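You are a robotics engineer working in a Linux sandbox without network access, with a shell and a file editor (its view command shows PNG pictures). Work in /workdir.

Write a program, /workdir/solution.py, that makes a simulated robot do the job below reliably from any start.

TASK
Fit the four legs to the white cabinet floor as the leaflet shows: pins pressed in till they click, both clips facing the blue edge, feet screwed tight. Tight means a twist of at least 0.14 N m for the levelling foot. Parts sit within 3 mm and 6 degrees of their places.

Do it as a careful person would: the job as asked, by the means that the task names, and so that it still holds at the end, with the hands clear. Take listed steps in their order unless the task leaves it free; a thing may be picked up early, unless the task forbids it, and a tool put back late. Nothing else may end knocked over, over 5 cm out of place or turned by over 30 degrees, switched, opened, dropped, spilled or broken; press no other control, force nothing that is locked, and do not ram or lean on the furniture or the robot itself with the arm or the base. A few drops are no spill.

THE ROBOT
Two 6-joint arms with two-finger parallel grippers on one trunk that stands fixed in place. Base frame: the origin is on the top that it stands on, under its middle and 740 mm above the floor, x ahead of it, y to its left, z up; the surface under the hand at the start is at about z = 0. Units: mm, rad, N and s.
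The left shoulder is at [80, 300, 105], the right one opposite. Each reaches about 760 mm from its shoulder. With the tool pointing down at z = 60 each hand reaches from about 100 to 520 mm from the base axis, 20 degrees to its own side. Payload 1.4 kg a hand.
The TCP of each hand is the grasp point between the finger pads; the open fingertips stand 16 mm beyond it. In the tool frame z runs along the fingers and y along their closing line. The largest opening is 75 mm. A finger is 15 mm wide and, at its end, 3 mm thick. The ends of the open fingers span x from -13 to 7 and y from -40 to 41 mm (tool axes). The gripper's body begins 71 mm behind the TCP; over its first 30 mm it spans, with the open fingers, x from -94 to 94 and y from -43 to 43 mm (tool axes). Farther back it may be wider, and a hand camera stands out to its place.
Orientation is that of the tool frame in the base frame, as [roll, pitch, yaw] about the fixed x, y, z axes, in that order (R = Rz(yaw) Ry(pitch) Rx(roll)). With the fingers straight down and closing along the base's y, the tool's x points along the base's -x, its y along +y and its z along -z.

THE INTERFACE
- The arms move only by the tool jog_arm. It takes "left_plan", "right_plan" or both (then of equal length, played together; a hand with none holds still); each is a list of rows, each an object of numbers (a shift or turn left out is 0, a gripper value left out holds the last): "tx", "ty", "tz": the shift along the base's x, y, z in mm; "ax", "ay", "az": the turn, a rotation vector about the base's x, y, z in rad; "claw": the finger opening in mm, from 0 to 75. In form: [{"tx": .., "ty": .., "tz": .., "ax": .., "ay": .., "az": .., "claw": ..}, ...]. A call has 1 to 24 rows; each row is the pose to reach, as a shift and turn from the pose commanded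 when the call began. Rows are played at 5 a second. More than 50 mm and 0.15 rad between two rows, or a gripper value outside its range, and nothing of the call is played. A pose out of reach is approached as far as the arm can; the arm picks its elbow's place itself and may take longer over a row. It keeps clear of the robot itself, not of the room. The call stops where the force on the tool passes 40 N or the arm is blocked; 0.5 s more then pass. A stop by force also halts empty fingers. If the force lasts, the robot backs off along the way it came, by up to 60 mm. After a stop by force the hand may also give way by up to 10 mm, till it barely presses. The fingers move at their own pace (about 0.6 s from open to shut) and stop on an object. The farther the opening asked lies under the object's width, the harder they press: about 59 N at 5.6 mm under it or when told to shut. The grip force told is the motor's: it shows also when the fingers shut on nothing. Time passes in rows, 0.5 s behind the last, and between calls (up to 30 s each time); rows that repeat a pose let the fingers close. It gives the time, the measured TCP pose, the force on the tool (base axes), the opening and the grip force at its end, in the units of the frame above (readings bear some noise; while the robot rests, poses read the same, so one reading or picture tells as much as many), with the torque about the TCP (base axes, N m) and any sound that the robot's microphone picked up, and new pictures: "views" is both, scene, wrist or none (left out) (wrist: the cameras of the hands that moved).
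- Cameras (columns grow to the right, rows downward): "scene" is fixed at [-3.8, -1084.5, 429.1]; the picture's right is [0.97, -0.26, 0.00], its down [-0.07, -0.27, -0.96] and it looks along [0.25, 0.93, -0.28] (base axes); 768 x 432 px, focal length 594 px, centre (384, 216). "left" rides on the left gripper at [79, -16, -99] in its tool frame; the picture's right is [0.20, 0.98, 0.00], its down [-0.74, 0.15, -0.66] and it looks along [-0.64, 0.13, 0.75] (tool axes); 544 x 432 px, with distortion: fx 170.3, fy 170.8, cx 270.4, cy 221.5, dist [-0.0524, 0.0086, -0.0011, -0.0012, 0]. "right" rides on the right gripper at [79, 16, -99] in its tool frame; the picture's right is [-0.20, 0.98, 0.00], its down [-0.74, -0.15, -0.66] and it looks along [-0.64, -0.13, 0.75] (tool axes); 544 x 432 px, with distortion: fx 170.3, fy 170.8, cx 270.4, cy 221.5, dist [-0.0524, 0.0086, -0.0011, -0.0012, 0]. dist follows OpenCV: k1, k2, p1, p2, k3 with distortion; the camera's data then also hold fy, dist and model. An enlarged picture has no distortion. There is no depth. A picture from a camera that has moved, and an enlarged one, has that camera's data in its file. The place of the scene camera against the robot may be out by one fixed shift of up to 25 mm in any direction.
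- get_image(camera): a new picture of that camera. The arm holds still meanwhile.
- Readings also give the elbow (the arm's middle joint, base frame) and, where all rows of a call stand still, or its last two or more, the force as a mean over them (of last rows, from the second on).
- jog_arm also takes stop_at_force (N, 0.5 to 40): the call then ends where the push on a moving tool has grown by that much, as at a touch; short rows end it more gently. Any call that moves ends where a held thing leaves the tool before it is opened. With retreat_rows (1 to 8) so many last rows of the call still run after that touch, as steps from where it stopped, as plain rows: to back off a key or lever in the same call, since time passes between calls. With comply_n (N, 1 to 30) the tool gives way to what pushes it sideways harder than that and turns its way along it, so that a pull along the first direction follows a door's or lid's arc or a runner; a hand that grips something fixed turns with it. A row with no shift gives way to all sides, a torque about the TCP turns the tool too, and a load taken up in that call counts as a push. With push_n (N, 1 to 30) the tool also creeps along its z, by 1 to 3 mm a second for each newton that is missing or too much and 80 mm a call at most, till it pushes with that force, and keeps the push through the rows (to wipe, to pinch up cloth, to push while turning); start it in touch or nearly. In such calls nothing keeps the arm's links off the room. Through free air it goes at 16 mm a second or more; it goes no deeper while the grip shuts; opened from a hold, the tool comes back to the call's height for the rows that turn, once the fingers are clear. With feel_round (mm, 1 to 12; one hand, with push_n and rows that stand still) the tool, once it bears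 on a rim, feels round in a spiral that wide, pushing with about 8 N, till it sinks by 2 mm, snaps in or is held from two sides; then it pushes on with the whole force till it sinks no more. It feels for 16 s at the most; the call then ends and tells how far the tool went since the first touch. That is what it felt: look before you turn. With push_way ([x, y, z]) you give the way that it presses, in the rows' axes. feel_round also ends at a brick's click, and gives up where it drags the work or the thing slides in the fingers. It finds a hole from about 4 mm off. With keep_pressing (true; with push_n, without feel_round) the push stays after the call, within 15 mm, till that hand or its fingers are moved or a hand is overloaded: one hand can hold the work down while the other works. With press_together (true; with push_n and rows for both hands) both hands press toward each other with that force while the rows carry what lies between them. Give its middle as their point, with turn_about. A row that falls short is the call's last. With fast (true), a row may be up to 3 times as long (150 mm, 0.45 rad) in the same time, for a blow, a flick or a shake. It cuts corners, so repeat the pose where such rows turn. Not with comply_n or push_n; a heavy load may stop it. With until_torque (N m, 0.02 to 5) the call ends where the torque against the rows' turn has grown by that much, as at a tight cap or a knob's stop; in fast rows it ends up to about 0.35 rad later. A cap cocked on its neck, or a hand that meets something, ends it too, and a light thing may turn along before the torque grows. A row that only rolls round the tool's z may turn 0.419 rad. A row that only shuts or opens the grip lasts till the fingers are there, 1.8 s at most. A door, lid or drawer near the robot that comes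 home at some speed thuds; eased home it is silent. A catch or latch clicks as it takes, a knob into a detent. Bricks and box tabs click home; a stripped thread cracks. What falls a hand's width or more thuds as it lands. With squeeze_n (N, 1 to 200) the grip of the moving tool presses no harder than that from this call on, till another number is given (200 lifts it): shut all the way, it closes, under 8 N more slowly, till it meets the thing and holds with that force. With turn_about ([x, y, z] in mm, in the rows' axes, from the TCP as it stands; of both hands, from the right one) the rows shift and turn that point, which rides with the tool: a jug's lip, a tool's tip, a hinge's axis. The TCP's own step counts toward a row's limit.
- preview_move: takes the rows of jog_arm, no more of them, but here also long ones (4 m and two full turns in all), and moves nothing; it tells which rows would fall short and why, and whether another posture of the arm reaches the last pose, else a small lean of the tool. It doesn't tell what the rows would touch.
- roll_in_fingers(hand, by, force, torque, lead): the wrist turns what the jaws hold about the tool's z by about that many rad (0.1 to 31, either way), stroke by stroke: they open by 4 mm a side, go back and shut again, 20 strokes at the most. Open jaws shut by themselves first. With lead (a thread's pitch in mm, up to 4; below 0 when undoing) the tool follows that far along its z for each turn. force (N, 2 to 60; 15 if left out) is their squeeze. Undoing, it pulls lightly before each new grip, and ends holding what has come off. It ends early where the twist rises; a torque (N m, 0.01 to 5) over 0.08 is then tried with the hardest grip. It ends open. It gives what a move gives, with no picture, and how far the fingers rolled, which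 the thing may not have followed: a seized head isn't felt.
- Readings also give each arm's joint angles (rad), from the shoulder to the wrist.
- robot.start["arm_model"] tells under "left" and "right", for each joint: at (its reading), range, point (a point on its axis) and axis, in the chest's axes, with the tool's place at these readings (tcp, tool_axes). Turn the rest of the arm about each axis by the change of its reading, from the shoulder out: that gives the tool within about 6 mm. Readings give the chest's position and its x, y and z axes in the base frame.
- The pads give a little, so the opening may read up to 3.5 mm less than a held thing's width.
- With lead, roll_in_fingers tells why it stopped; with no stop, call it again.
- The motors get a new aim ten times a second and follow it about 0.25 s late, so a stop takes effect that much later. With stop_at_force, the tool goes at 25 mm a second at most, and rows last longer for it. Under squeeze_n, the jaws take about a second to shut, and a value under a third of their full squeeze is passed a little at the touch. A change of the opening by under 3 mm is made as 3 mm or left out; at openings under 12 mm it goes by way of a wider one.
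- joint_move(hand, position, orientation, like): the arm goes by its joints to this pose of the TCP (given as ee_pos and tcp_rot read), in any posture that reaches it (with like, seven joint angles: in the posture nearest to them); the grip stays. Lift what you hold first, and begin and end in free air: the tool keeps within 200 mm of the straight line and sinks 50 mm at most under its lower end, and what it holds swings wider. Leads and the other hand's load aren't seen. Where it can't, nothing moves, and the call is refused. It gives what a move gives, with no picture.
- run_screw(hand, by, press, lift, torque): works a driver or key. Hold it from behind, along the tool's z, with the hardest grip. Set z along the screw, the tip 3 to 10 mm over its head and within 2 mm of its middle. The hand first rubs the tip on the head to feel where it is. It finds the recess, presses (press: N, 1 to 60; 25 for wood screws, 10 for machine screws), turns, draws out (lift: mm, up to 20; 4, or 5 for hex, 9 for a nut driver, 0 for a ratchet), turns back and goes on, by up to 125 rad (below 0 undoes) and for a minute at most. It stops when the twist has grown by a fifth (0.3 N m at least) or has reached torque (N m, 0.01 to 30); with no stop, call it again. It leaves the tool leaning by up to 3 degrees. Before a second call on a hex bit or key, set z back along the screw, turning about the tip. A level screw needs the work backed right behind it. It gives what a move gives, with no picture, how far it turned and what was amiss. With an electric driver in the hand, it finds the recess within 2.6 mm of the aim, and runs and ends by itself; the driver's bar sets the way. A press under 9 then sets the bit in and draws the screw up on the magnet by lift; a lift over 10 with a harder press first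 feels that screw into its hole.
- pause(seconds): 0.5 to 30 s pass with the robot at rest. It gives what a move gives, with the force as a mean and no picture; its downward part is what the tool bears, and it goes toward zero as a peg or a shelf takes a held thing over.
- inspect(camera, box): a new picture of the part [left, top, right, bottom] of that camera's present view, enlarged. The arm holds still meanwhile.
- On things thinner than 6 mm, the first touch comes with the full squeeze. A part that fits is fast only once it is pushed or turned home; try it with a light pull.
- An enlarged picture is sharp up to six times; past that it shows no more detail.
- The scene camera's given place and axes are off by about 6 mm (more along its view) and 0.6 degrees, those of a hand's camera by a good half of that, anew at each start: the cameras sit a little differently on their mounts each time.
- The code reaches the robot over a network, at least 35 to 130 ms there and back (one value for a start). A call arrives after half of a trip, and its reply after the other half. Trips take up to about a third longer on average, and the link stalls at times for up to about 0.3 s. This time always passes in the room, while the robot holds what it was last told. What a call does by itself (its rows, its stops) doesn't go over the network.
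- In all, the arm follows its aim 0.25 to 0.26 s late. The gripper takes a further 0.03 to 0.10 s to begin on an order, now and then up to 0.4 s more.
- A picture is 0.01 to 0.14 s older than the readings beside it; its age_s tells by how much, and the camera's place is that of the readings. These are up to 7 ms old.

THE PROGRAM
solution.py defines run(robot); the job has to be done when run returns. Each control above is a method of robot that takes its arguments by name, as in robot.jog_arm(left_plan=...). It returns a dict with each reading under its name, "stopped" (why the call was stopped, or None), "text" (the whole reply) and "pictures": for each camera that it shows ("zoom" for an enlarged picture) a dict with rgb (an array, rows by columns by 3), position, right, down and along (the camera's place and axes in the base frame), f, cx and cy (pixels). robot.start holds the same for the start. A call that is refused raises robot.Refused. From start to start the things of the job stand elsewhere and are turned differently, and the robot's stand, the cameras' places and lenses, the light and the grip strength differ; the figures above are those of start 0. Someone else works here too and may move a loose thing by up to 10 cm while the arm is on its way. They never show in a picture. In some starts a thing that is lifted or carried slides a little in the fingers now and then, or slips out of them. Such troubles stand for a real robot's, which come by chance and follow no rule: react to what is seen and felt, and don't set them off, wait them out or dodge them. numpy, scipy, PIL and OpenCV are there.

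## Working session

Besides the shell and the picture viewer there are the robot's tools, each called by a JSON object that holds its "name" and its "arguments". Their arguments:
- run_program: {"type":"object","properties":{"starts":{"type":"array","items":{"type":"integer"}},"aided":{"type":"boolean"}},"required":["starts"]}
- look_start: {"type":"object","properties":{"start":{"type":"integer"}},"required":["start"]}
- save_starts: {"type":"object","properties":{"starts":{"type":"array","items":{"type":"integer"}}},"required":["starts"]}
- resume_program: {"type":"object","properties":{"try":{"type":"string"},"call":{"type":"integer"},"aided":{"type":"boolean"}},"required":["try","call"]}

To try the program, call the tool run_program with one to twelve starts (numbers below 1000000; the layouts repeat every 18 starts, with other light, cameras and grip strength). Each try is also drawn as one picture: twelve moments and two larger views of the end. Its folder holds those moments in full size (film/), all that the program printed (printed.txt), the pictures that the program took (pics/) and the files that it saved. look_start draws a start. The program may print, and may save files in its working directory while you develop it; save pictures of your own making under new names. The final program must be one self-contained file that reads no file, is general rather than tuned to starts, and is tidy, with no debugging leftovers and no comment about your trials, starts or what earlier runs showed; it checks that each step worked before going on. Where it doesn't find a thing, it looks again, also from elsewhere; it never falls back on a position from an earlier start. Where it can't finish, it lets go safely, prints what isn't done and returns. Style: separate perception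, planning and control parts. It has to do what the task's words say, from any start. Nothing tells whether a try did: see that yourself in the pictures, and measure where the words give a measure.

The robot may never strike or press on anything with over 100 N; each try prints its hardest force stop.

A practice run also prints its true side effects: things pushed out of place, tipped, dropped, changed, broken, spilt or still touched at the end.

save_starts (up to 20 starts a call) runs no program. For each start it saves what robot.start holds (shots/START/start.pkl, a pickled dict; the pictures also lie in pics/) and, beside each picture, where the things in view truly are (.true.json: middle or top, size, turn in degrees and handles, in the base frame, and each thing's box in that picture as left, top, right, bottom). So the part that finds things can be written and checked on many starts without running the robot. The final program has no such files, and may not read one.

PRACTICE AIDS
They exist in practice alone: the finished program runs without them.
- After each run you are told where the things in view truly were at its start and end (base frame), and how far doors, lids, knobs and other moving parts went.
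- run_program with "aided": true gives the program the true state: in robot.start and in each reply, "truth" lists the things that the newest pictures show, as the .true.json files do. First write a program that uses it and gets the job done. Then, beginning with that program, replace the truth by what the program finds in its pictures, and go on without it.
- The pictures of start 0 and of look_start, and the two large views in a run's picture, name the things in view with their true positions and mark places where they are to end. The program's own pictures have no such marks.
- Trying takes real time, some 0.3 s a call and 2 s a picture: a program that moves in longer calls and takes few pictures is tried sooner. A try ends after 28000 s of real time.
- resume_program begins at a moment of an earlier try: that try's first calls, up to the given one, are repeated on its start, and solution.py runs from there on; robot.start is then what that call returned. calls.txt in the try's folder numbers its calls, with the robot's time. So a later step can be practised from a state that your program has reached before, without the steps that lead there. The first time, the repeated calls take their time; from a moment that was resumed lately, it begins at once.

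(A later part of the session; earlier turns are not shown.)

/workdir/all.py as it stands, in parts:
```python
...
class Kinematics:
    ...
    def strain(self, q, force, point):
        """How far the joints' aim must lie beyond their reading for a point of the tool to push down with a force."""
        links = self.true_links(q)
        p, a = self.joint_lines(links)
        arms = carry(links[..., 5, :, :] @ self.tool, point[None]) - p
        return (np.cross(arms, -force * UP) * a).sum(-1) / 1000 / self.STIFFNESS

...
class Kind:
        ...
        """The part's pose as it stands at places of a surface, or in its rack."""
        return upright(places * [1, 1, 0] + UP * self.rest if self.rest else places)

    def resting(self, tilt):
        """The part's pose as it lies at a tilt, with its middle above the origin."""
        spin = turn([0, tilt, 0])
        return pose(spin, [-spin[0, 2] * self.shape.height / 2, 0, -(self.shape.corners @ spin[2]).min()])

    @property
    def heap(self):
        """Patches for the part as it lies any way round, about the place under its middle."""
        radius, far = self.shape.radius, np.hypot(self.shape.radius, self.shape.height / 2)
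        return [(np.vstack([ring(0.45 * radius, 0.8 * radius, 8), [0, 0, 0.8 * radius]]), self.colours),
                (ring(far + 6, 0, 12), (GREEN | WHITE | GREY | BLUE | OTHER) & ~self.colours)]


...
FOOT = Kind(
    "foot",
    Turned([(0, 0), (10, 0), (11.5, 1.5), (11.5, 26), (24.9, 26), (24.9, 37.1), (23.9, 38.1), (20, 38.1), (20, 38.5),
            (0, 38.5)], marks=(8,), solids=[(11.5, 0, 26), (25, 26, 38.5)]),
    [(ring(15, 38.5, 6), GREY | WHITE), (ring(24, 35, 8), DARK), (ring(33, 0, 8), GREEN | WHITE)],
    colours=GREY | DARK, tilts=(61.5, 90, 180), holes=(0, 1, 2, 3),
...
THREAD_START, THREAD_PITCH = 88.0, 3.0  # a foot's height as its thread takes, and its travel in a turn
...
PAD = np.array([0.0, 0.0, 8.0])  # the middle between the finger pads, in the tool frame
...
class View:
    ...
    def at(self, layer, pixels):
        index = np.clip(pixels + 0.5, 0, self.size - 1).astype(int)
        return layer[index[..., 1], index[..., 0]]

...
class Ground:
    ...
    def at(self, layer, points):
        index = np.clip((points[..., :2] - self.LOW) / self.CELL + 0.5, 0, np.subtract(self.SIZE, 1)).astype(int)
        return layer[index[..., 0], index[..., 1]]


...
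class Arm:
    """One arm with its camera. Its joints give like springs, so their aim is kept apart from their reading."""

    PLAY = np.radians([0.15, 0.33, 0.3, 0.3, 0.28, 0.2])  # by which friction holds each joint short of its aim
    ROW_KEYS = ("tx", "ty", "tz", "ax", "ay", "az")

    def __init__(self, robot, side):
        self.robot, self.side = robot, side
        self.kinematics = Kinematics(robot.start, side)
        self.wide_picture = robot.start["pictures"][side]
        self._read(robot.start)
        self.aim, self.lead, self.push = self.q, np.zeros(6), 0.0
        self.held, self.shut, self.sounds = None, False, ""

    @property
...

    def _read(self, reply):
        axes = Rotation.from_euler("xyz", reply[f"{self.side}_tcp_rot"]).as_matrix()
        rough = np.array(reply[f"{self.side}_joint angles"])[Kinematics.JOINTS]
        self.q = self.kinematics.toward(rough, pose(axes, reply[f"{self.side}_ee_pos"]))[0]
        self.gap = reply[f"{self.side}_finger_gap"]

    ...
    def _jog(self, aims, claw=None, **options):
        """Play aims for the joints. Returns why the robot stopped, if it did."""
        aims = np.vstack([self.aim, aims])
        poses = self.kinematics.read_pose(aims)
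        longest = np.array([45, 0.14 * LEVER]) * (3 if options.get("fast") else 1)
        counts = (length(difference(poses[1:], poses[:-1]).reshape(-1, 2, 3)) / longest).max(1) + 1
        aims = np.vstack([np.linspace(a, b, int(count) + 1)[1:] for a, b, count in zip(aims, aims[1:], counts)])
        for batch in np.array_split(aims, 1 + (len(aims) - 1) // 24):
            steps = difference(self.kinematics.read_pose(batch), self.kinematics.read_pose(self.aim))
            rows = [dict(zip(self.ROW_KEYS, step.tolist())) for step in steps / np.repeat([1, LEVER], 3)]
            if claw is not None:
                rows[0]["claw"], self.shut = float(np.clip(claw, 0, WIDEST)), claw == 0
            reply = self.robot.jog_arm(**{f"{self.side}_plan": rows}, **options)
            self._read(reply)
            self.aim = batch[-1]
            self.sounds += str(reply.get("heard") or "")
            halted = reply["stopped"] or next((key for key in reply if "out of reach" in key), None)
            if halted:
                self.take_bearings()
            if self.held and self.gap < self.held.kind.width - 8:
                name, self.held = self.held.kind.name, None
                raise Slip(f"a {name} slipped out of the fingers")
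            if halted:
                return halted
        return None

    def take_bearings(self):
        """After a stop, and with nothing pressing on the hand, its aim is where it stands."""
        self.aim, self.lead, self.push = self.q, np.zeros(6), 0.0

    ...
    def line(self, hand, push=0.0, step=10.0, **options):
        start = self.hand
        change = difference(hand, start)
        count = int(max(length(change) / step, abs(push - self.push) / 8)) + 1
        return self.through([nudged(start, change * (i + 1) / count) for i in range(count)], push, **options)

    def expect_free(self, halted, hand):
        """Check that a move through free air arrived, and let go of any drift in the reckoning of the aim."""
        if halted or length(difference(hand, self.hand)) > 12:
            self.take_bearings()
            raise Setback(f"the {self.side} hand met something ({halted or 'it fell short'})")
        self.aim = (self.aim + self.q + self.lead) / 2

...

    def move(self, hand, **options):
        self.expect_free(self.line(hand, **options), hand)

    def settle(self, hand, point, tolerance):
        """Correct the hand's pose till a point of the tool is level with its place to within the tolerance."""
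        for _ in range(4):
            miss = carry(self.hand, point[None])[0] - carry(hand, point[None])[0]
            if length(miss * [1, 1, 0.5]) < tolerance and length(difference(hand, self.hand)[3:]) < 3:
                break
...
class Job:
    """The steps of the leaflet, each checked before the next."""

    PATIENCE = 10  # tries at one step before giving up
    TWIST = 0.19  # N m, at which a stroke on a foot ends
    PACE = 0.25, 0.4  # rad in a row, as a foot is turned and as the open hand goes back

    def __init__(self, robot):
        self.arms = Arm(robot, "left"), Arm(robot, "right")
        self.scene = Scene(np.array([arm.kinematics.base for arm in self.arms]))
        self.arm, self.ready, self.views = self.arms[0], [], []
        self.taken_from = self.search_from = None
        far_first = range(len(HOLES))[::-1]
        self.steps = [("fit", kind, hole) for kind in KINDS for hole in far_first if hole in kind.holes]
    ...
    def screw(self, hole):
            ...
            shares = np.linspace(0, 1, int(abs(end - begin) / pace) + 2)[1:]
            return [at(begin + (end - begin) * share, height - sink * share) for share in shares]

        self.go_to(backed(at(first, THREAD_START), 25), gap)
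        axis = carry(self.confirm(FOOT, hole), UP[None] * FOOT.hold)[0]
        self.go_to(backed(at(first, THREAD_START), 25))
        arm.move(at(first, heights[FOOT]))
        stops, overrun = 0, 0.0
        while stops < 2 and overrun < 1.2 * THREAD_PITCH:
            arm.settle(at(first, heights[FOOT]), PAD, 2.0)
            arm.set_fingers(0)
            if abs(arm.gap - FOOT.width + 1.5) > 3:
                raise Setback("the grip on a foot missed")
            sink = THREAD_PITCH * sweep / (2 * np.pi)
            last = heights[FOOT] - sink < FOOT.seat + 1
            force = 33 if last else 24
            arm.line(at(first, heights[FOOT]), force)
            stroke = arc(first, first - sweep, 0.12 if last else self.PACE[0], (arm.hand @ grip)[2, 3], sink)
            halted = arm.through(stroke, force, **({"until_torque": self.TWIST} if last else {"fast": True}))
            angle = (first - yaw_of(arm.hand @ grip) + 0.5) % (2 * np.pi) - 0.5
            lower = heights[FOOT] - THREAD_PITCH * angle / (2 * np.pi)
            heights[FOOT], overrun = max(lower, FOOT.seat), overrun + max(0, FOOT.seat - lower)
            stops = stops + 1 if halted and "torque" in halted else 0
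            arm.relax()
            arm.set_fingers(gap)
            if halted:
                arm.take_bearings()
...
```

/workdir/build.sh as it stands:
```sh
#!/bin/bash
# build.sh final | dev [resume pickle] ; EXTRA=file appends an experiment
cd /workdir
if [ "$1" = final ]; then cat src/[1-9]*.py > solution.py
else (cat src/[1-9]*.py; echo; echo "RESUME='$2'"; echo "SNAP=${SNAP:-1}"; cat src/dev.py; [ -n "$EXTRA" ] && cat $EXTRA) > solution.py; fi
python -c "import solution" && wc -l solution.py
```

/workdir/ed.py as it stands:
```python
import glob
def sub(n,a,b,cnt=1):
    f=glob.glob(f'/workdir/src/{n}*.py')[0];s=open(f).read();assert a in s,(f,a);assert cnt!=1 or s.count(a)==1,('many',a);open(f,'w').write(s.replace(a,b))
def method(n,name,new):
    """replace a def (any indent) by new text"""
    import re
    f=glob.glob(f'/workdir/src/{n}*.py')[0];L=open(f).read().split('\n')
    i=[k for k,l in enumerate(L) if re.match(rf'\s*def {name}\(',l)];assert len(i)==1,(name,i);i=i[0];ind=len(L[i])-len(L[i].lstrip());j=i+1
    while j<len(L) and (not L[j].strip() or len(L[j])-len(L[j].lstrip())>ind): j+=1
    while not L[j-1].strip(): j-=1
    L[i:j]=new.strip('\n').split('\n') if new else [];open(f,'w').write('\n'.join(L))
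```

```bash
cd /workdir && grep -n "push 33\|push 24\|SETBACK\|screw" runs/029_start306/out.txt | cut -c1-190 | sed -n 1,75p
```

```text
755: screw 3 [c447 t689 r1493]
763:  ~4 [387.6 151.4 122.2]y60 miss [-0.9  0.2 -4.7  0.6  0.4 -0.2] push 24 F [ 0.4  0.1 22.2] Tz -0.02 gap 49.0   
764:  ~12 [387.5 153.  120.4]y-110 miss [-2.2 -0.7 -0.4  0.1  0.5 -0.3] push 24 F [ 0.6 -0.5 21.9] Tz 0.02 gap 49.0   
769:  ~4 [387.1 151.7 121.7]y60 miss [-1.4  0.5 -3.7  0.7  0.3 -0.1] push 24 F [ 1.3 -0.1 21.4] Tz 0.04 gap 48.6   
770:  ~12 [386.7 154.7 121. ]y-110 miss [-3.   1.   0.6  0.3  0.6  0.4] push 24 F [ 0.8  0.6 22.2] Tz 0.0 gap 48.6   
775:  ~4 [388.4 152.8 122. ]y60 miss [-0.1  1.6 -2.1  0.5  0.2 -0.3] push 24 F [-2.3  0.  22.4] Tz 0.02 gap 49.0   
776:  ~12 [387.1 155.3 120.8]y-110 miss [-2.5  1.6  0.2  0.2  0.5  0.1] push 24 F [-2.2  0.1 21.5] Tz 0.08 gap 49.0   
781:  ~4 [387.7 151.8 120. ]y60 miss [-0.8  0.7 -2.6  0.6  0.3 -0.3] push 24 F [-0.7  0.3 19.6] Tz 0.08 gap 49.0   
782:  ~12 [387.  155.7 117.2]y-110 miss [-2.7  2.  -1.4  0.3  0.7  0.1] push 24 F [ 0.8  0.4 23.1] Tz 0.06 gap 49.0   
787:  ~4 [387.6 152.8 119.3]y60 miss [-0.9  1.6 -1.9  0.5  0.2  0.2] push 24 F [-1.2  0.2 22.1] Tz 0.03 gap 47.9   
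788:  ~12 [387.1 156.4 117.1]y-110 miss [-2.6  2.7 -0.7  0.5  0.6  0.4] push 24 F [ 1.  -0.8 22.7] Tz 0.04 gap 47.9   
793:  ~5 [386.3 153.5 111.8]y60 miss [-2.2  2.3 -8.   0.8  1.2 -0.1] push 33 F [-1.5  1.5 27.9] Tz 0.03 gap 49.0   
794:  ~25 [386.  155.4 110.1]y-109 miss [-3.6  1.7 -0.3  0.3  0.8  0.5] push 33 F [-0.5  1.6 30.4] Tz -0.01 gap 49.0   
799:  ~5 [385.4 152.5 111.4]y60 miss [-3.   1.3 -7.   0.9  0.8 -0.3] push 33 F [ 0.5 -0.1 28.7] Tz 0.02 gap 48.2   
800:  ~25 [384.2 154.1 120.9]y0 miss [ -5.5   0.4  10.9  -0.3   0.2 110.1] push 33 F [-0.2  0.2  0.5] Tz 0.0 gap 48.2   stopped in row 10 (left hand): the torque grew by the amount asked; th
806:  ~5 [387.  152.5 106.8]y60 miss [ -1.4   1.3 -11.1   0.8   1.2  -0.1] push 33 F [-0.2  0.6 27.8] Tz 0.04 gap 49.0   
807:  ~25 [386.3 151.6 116.7]y55 miss [ -3.4  -2.1  11.2  -1.1   1.3 164.6] push 33 F [ 0.7 -0.5  2.3] Tz 0.01 gap 49.0   stopped in row 3 (left hand): the torque grew by the amount asked; t
851: screw 2 [c524 t819 r2048]
860:  ~4 [387.7 -21.2 123.4]y100 miss [-2.2 -2.2 -3.2 -0.9  0.2  0.2] push 24 F [-0.9 -1.  21.6] Tz 0.0 gap 47.9   
861:  ~9 [383.  -14.3 122.3]y-19 miss [-3.9  1.1 -0.1 -0.9  0.9  1.1] push 24 F [-2.7 -1.4 21.9] Tz 0.05 gap 47.9   
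866:  ~4 [389.  -20.2 121.5]y100 miss [-0.9 -1.2 -4.  -0.6  0.5  0. ] push 24 F [ 1.8  1.2 23.7] Tz 0.1 gap 49.0   
867:  ~9 [385.7 -15.3 120.1]y-19 miss [-1.2  0.1 -0.4 -0.7  0.6  0.7] push 24 F [-0.9 -1.6 23.3] Tz 0.01 gap 49.0   
874:  ~4 [387.6 -19.2 119.8]y100 miss [-2.3 -0.2 -4.8 -0.8  0.7  0.1] push 24 F [ 0.1 -0.8 21.7] Tz 0.06 gap 49.0   
875:  ~9 [385.9 -15.2 118.7]y-19 miss [-1.   0.2 -0.1 -0.5  0.6  0.8] push 24 F [-1.7 -2.7 22. ] Tz 0.04 gap 49.0   
880:  ~4 [388.8 -19.8 119.8]y100 miss [-1.1 -0.8 -3.8 -0.8  0.6  0.3] push 24 F [ 0.6  1.3 22.9] Tz 0.01 gap 47.9   
881:  ~9 [386.3 -17.5 118.7]y-19 miss [-0.5 -2.1 -0.1 -0.5  0.6  0.8] push 24 F [-1.2 -0.2 22.5] Tz 0.02 gap 47.9   
886:  ~4 [387.9 -19.3 119.8]y100 miss [-2.  -0.3 -2.8 -0.4 -0.1  0.2] push 24 F [-2.  -1.9 20.6] Tz 0.1 gap 49.0   
887:  ~9 [386.1 -16.5 117.9]y-19 miss [-0.7 -1.1 -0.9 -1.1  0.3  0.5] push 24 F [-0.9 -2.7 22.8] Tz 0.04 gap 49.0   
892:  ~4 [388.1 -20.3 116.5]y100 miss [-1.8 -1.3 -5.1 -0.9  0.6  0. ] push 24 F [ 1.6  0.1 24. ] Tz 0.05 gap 49.0   
893:  ~9 [385.6 -16.4 115.8]y-19 miss [-1.3 -1.1  0.3 -0.4  0.4  0.4] push 24 F [-0.5 -2.6 22.2] Tz 0.02 gap 49.0   
898:  ~4 [387.7 -19.5 115.2]y100 miss [-2.2 -0.5 -5.4 -0.8  0.7  0.1] push 24 F [ 1.   0.1 22.1] Tz 0.06 gap 47.9   
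899:  ~9 [386.6 -16.4 114.1]y-19 miss [-0.2 -1.  -0.1 -0.7  0.4  0.6] push 24 F [ 1.   0.5 23.8] Tz 0.02 gap 47.9   
904:  ~4 [388.9 -19.3 116.3]y100 miss [-0.9 -0.2 -3.3 -0.8  0.2  0.3] push 24 F [-1.9 -0.8 20.9] Tz 0.03 gap 49.0   
905:  ~9 [384.2 -16.1 114.8]y-19 miss [-2.7 -0.7 -0.6 -0.7  0.5  0.9] push 24 F [ 0.  -1.1 22.5] Tz 0.12 gap 49.0   
910:  ~5 [387.1 -20.7 108.7]y100 miss [-2.8 -1.7 -9.9 -1.5  1.4  0.3] push 33 F [ 0.3 -0.4 28.8] Tz 0.02 gap 48.6   
911:  ~18 [384.9 -16.2 107.3]y-18 miss [-1.9 -0.8 -0.3 -1.1  0.8  1.8] push 33 F [ 0.  -0.8 32.7] Tz 0.08 gap 48.6   
916:  ~5 [388.2 -20.7 106.7]y100 miss [ -1.7  -1.7 -10.9  -1.6   1.2   0.1] push 33 F [ 0.7  1.  28.7] Tz 0.08 gap 48.2   
917:  ~18 [386.3 -17.6 105.7]y-18 miss [-0.5 -2.2  0.  -1.7  0.3  2. ] push 33 F [-0.7 -2.5 32.2] Tz 0.12 gap 48.2   
922:  ~5 [388.3 -20.7 108.3]y100 miss [-1.6 -1.7 -9.  -1.4  1.   0.4] push 33 F [ 0.3  0.2 29.3] Tz 0.03 gap 49.0   
923:  ~18 [386.8 -17.4 107.6]y-18 miss [-0.  -2.   0.3 -1.7  0.2  2.2] push 33 F [ 0.4 -1.7 32.7] Tz 0.14 gap 49.0   
928:  ~5 [388.2 -20.6 107.2]y100 miss [ -1.7  -1.6 -10.1  -1.4   1.3   0.2] push 33 F [-0.4  0.9 29.3] Tz 0.04 gap 48.2   
929:  ~18 [388.  -18.1 106.8]y-18 miss [ 1.2 -2.7  0.7 -1.4 -0.2  1.5] push 33 F [ 4.7  1.4 34.4] Tz 0.23 gap 48.2   
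935:  ~5 [387.1 -20.8 108.2]y100 miss [-2.7 -1.7 -9.  -1.3  0.6  0.3] push 33 F [ 2.1  0.3 29.2] Tz 0.01 gap 49.0   
937:  ~18 [388.9 -16.6 118.8]y-17 miss [ 2.1 -1.2 11.6 -0.6 -2.   2.6] push 33 F [-0.5 -1.   0.5] Tz 0.02 gap 49.0   stopped in row 19 (right hand): the arm was blocked; the commanded pose i
941:  SETBACK the right hand met something (it fell short)
945: screw 2 [c611 t981 r2939]
954:  ~5 [388.4 -25.  104.4]y80 miss [ -2.6  -4.8 -12.8  -1.9   1.2   0. ] push 33 F [-0.2 -0.1 26.9] Tz -0.05 gap 49.0   
955:  ~15 [383.5 -18.1 104.1]y-18 miss [-5.4 -1.5  0.5 -1.3  0.6  2.2] push 33 F [-1.5 -1.9 32.6] Tz 0.12 gap 49.0   
961:  ~5 [389.4 -23.1 108.3]y80 miss [-1.5 -2.9 -8.9 -1.6  1.2  0.1] push 33 F [-0.2  1.8 29.5] Tz 0.03 gap 49.0   
962:  ~15 [386.3 -19.2 107.9]y-18 miss [-2.5 -2.6  0.5 -0.9  0.3  1.9] push 33 F [ 1.3  1.2 34.6] Tz 0.07 gap 49.0   
968:  ~5 [388.  -23.8 106.4]y80 miss [ -2.9  -3.6 -10.8  -1.8   1.3  -0. ] push 33 F [ 1.2  1.2 28.7] Tz -0.03 gap 48.2   
969:  ~15 [385.3 -18.4 105.7]y-18 miss [-3.5 -1.8  0.2 -1.   0.   1.8] push 33 F [-3.8 -2.2 31.9] Tz 0.04 gap 48.2   
974:  ~5 [386.  -23.2 108.6]y80 miss [-4.9 -3.  -8.7 -1.5  1.4  0. ] push 33 F [ 1.5  0.8 28.8] Tz -0.01 gap 48.2   
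975:  ~15 [384.2 -17.3 108.2]y-18 miss [-4.6 -0.8  0.5 -0.7  0.4  1.9] push 33 F [-1.2 -1.1 32.2] Tz 0.1 gap 48.2   
982:  ~5 [388.3 -22.2 108.3]y80 miss [-2.7 -2.  -8.9 -1.2  0.9  0. ] push 33 F [ 1.   2.2 28.7] Tz 0.02 gap 48.6   
983:  ~15 [386.6 -18.5 107.9]y-18 miss [-2.2 -1.9  0.5 -1.2  0.2  1.6] push 33 F [-1.7 -1.2 32.2] Tz 0.11 gap 48.6   
995: screw 2 [c653 t1059 r3376]
1004:  ~5 [384.2 -17.2 102. ]y10 miss [ -4.1   1.7 -15.9   1.5   2.4  -0.2] push 33 F [-2.5  2.1 26.9] Tz -0.04 gap 48.2   
1005:  ~16 [384.9 -16.7 113.6]y-8 miss [-6.6 -1.  12.6 -0.8  0.2 91.7] push 33 F [-0.9  3.  -0.8] Tz -0.01 gap 48.2   stopped in row 4 (left hand): the torque grew by the amount asked; the c
1011:  ~5 [383.4 -18.  105. ]y9 miss [ -5.    0.8 -12.7   1.4   2.3  -0.4] push 33 F [-1.4  0.2 29.3] Tz 0.04 gap 49.0   
1013:  ~16 [385.3 -16.8 117.2]y-6 miss [-6.2 -1.  13.2 -1.1  0.1 94.3] push 33 F [-1.2  1.5 -0.4] Tz -0.02 gap 49.0   stopped in row 3 (left hand): the arm was blocked; the commanded pose is
1018:  ~5 [384.2 -18.4 101.4]y9 miss [ -4.2   0.5 -16.2   1.5   2.2  -0.3] push 33 F [-0.5  0.6 28.6] Tz 0.0 gap 48.6   
1019:  ~16 [385.4 -16.5 113.6]y-3 miss [-6.1 -0.8 13.2 -0.9  0.2 97. ] push 33 F [0.2 0.  1.4] Tz 0.02 gap 48.6   stopped in row 3 (left hand): the torque grew by the amount asked; the comma
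1026:  ~5 [383.8 -16.9 107.2]y9 miss [ -4.6   2.  -10.3   1.    1.6  -0.3] push 33 F [-0.2 -0.6 31.1] Tz -0.02 gap 48.6   
1027:  ~16 [386.1 -15.8 119.8]y-1 miss [-5.4 -0.1 13.5 -1.3  0.1 98.6] push 33 F [ 1.8 -2.3  4.1] Tz -0.03 gap 48.6   stopped in row 3 (left hand): the torque grew by the amount asked; the c
1048:   SETBACK a foot is gone from its place
1096: screw 1 [c720 t1163 r3677]
1105:  ~4 [216.5 152.1 123.8]y50 miss [-1.1  1.  -3.2  0.7  0.2 -0.1] push 24 F [ 0.4  1.  22.9] Tz -0.04 gap 48.2   
1106:  ~13 [216.  152.7 121.6]y-130 miss [-1.7  1.6 -0.8 -0.1  0.6 -0.1] push 24 F [ 0.7 -0.5 23.2] Tz -0.01 gap 48.2   
1111:  ~4 [217.9 153.4 120.1]y50 miss [ 0.3  2.3 -5.3  1.1  0.4  0.1] push 24 F [-0.1  0.  19.4] Tz 0.01 gap 48.2   
1112:  ~13 [217.4 151.5 118.3]y-130 miss [-0.3  0.4 -0.3 -0.2  0.8  0.3] push 24 F [-2.2 -0.2 23.3] Tz 0.1 gap 48.2   
1118:  ~4 [217.5 151.7 118.9]y50 miss [-0.1  0.6 -5.1  0.6  0.3 -0.2] push 24 F [ 0.   0.1 18.2] Tz 0.0 gap 48.2   
1119:  ~13 [216.3 152.4 116.6]y-130 miss [-1.4  1.3 -0.8  0.3  0.6 -0.1] push 24 F [-0.1 -0.1 23.5] Tz 0.02 gap 48.2   
1124:  ~4 [218.1 153.5 118.2]y50 miss [ 0.5  2.4 -4.2  1.1 -0.1 -0.1] push 24 F [-0.9  1.  19.1] Tz -0.03 gap 48.2   
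1125:  ~13 [215.5 152.1 116.1]y-130 miss [-2.2  1.  -0.6 -0.   0.7  0.2] push 24 F [ 1.   0.3 23.8] Tz 0.05 gap 48.2   
```

```bash
cd /workdir && cp -r src old/src_v8 && cat > p10.py <<'EOF'
from ed import *
sub('60','''    ROW_KEYS = (''','''    MOST_LAG = np.radians(9.3)  # of the shoulder behind its aim, before the robot takes the arm for blocked
    ROW_KEYS = (''')
sub('60','''        self.held, self.shut, self.sounds = None, False, ""
''','''        self.held, self.shut, self.stopped, self.sounds = None, False, False, ""
''')
sub('60','''            if halted:
                self.take_bearings()
            if self.held''','''            if halted:
                self.stopped = True
                self.take_bearings()
            if self.held''')
sub('60','''    def _read(self, reply):''','''    @property
    def strongest_push(self):
        return self.MOST_LAG / abs(self.kinematics.strain(self.q, 1.0, PAD)[1])

    def _read(self, reply):''')
method('60','move','''
    def move(self, hand, **options):
        """Go straight through free air. After a stop it takes a move to show where the joints' aim lies."""
        if self.stopped:
            self.stopped = bool(self.line(hand, **options))
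            self.take_bearings()
        self.expect_free(self.line(hand, **options), hand)
''')
sub('70','''    TWIST = 0.19  # N m, at which a stroke on a foot ends
''','''    TWISTS = 0.19, 0.16, 0.145  # N m, at which a stroke on a foot ends; less is asked while the leg turns along
''')
sub('70','''        while stops < 2 and overrun < 1.2 * THREAD_PITCH:
            arm.settle''','''        for _ in range(40):
            if stops == 2 or overrun > 1.7 * THREAD_PITCH:
                break
            arm.settle''')
sub('70','''            force = 33 if last else 24
''','''            force = min(33 if last else 24, arm.strongest_push)
            twist = self.TWISTS[min(int(2 * overrun / THREAD_PITCH), 2)]
''')
sub('70','''{"until_torque": self.TWIST}''','''{"until_torque": twist}''')
sub('70','''            if halted:
                arm.take_bearings()
            arm.through''','''            if arm.stopped:
                arm.move(at(first - angle, heights[FOOT]))
            arm.through''')
EOF
python p10.py && ./build.sh final && cat mock.py | head -80 && cat m18.sh
```

```text
2242 solution.py
"""Logic and planning check without the simulator: ideal robot, vision returns its prior."""
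import sys,os,pickle,glob,json,types,time
os.makedirs('/workdir/tmp/mock',exist_ok=True);os.chdir('/workdir/tmp/mock')
src=''.join(open(f).read() for f in sorted(glob.glob('/workdir/src/[1-9]*.py')))
open('/workdir/all.py','w').write(src);exec(compile(src,'/workdir/all.py','exec'))
np.set_printoptions(precision=1,suppress=True,linewidth=190,legacy='1.25')
NM={'socket':'leg socket','pin':'locking pin','tube':'leg tube','clip':'toe kick clip','foot':'levelling foot'}
def truth_of(n):
    out={}
    for f in glob.glob(f'/workdir/shots/{n}/pics/*.true.json'):
        t=json.load(open(f));t=t if isinstance(t,list) else t.get('things',t)
        for x in t: out[x['name'],tuple(x['centre'])]=x
    return list(out.values())
class Mock:
    class Refused(Exception): pass
    def __init__(s,n):
        s.start=pickle.load(open(f'/workdir/shots/{n}/start.pkl','rb'));s.r=dict(s.start);s.t=0;s.calls=0;s.job=None;s.log=[];s.fast=0
        s.K={h:Kinematics(s.start,h) for h in ('left','right')};s.q={h:np.array(s.start[h+'_joint angles'])[Kinematics.JOINTS] for h in s.K}
        s.cmd={h:pose(Rotation.from_euler('xyz',s.start[h+'_tcp_rot']).as_matrix(),s.start[h+'_ee_pos']) for h in s.K};s.minclear=99
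    def jog_arm(s,left_plan=None,right_plan=None,**o):
        h='left' if left_plan else 'right';rows=left_plan or right_plan;assert 1<=len(rows)<=24;s.calls+=1;s.t+=.2*len(rows)+.7
        base=s.cmd[h];prev=base;r=s.r;r['stopped']=None;r['heard']=None;arm=s.job.arm;k=3 if o.get('fast') else 1
        if 'until_torque' in o and s.job.scene.fitted[s.job.steps[0][2]][FOOT]<=FOOT.seat+.01: rows=rows[:2];r['stopped']='the torque grew'
        for row in rows:
            v=np.array([row[a] for a in Arm.ROW_KEYS])*np.repeat([1,LEVER],3);p=nudged(base,v);d=difference(p,prev);prev=p
            assert length(d[:3])<50*k and length(d[3:])<.15*LEVER*k,d
            for _ in range(3): s.q[h]=s.K[h].toward(s.q[h],p)[0]
            if 'claw' in row: r[h+'_finger_gap']=row['claw'] or s.width()
        s.cmd[h]=p;q=s.q[h]
        if s.K[h].room(q)<-.025: print('AIM BEYOND LIMIT',np.degrees(q))
        if arm.push: q=arm.goal+arm.lead if not r['stopped'] else arm.q
        if arm.push>20: r['heard']='snap'
        if r['stopped']: s.cmd[h]=s.K[h].read_pose(q);s.q[h]=q
        q=q-arm.lead*.8;p=s.K[h].read_pose(q)
        r[h+'_ee_pos']=p[:3,3];r[h+'_tcp_rot']=Rotation.from_matrix(p[:3,:3]).as_euler('xyz');r[h+'_joint angles']=np.insert(q,2,0)
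        return dict(r)
    def width(s):
        f=sys._getframe()
        while f:
            if f.f_code.co_name=='pick': return f.f_locals['grasp'].width-1
            if f.f_code.co_name=='screw': return 48
            f=f.f_back
        return 0
    def get_image(s,camera): s.calls+=1;return dict(pictures={camera:s.start['pictures'][camera]})
    def inspect(s,camera,box): s.calls+=1;return dict(pictures={'zoom':s.start['pictures'][camera]})
class Fake:
    def __init__(s,f): s.frame=f;s.support=.8;s.count=100;s.merit=50
    def convinces(s,n): return True
find_plate=lambda view,fit:fit
def locate(shape,view,priors,doubt,ways,step=3):
    P=np.reshape(priors,(-1,4,4));f=prior=P[len(P)//2]
    if shape is CLIP_RING and R.job.steps[0][0]=='straighten' and R.job.steps[0] not in R.log: R.log.append(R.job.steps[0]);f=prior@upright(np.zeros(3),-.12)
    return Fake(f)
_f=Arm.follow
def follow(s,rows,*a,**k): s.goal=rows[-1];return _f(s,rows,*a,**k)
Arm.follow=follow
Scene.looks_right=lambda *a:True
def survey(s):
    sc=s.scene;T=truth_of(N);b=[x for x in T if x['name']=='cabinet floor'][0];sc.board=upright([*b['centre'][:2],0],np.radians(b['yaw']+90))
    for k in KINDS:
        for x in T:
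            if x['name']==NM[k.name]: sc.add(Part(k,upright([*x['centre'][:2],k.rest],np.radians(x['yaw']+90)*(k is CLIP))))
    B=sc.board[:3,3];px=195 if N in (0,5,13,16) else 145 if B[0]<290 else 195;px=sc.racks[0][0] if sc.racks else px
    top=max([r[1] for r in sc.racks],default=B[1]-180)
    while top+46<B[1]-160: top+=46
    C={PIN:[(px-B[0],top-46*i-B[1]) for i in range(4)],FOOT:[(x,y) for x in (45,125,180) for y in (-200,-300)],CLIP:[(x,y) for x in (-45,0) for y in (-200,-300)],SOCKET:[(x,y) for x in (-20,-100,-180) for y in (190,280)],TUBE:[(x,y) for x in (60,130,180) for y in (190,280)]}
    for k in KINDS:
        for x,y in C[k]:
            p=B+[x,y,k.rest]
            if sc.lacking(k)>0 and all(length(p[:2]-o.place[:2])>(30 if k is PIN else 65) for o in sc.loose): sc.add(Part(k,upright(p)))
    pins=np.array(sc.racks);sc.leaflet=upright([pins[0,0]+295,pins[:,1].max()+111,0],0.)
    s.ready=[s.arms[0]]+([s.arms[1]] if length(sc.board[:2,3]-s.arms[1].kinematics.base)<570 else [])
    for a in s.arms: s.arm=a;s.go(parked(a.kinematics))
    sc.map_ground([]);sc.ground.depth[:]=-200;print('lacking',[sc.lacking(k) for k in KINDS],end=' ')
Job.survey=survey
_rec=Job.recover
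def recover(s,e,*a,**k): print('\n  SETBACK',s.steps[0][0],s.steps[0][1].name,s.steps[0][2],e,end='');_rec(s,e,*a,**k)
Job.recover=recover
_low=Space.low_route
def low_route(s,a,b):
cd /workdir; (OMP_NUM_THREADS=1 timeout 560 python mock.py 0 1 2 3 4 5 6 7 8 > tmp/m1.txt 2>&1 & OMP_NUM_THREADS=1 timeout 560 python mock.py 9 10 11 12 13 14 15 16 17 > tmp/m2.txt 2>&1; wait); cat tmp/m1.txt tmp/m2.txt | grep -v "Not done" | sed 's/lacking \[0, 0, 0, 0, 0\]//; s/sweep//g; s/lean//g; s/l0 /. /g; s/\[l drag0\] /d/g' | uniq | cut -c1-220 | head -50
```

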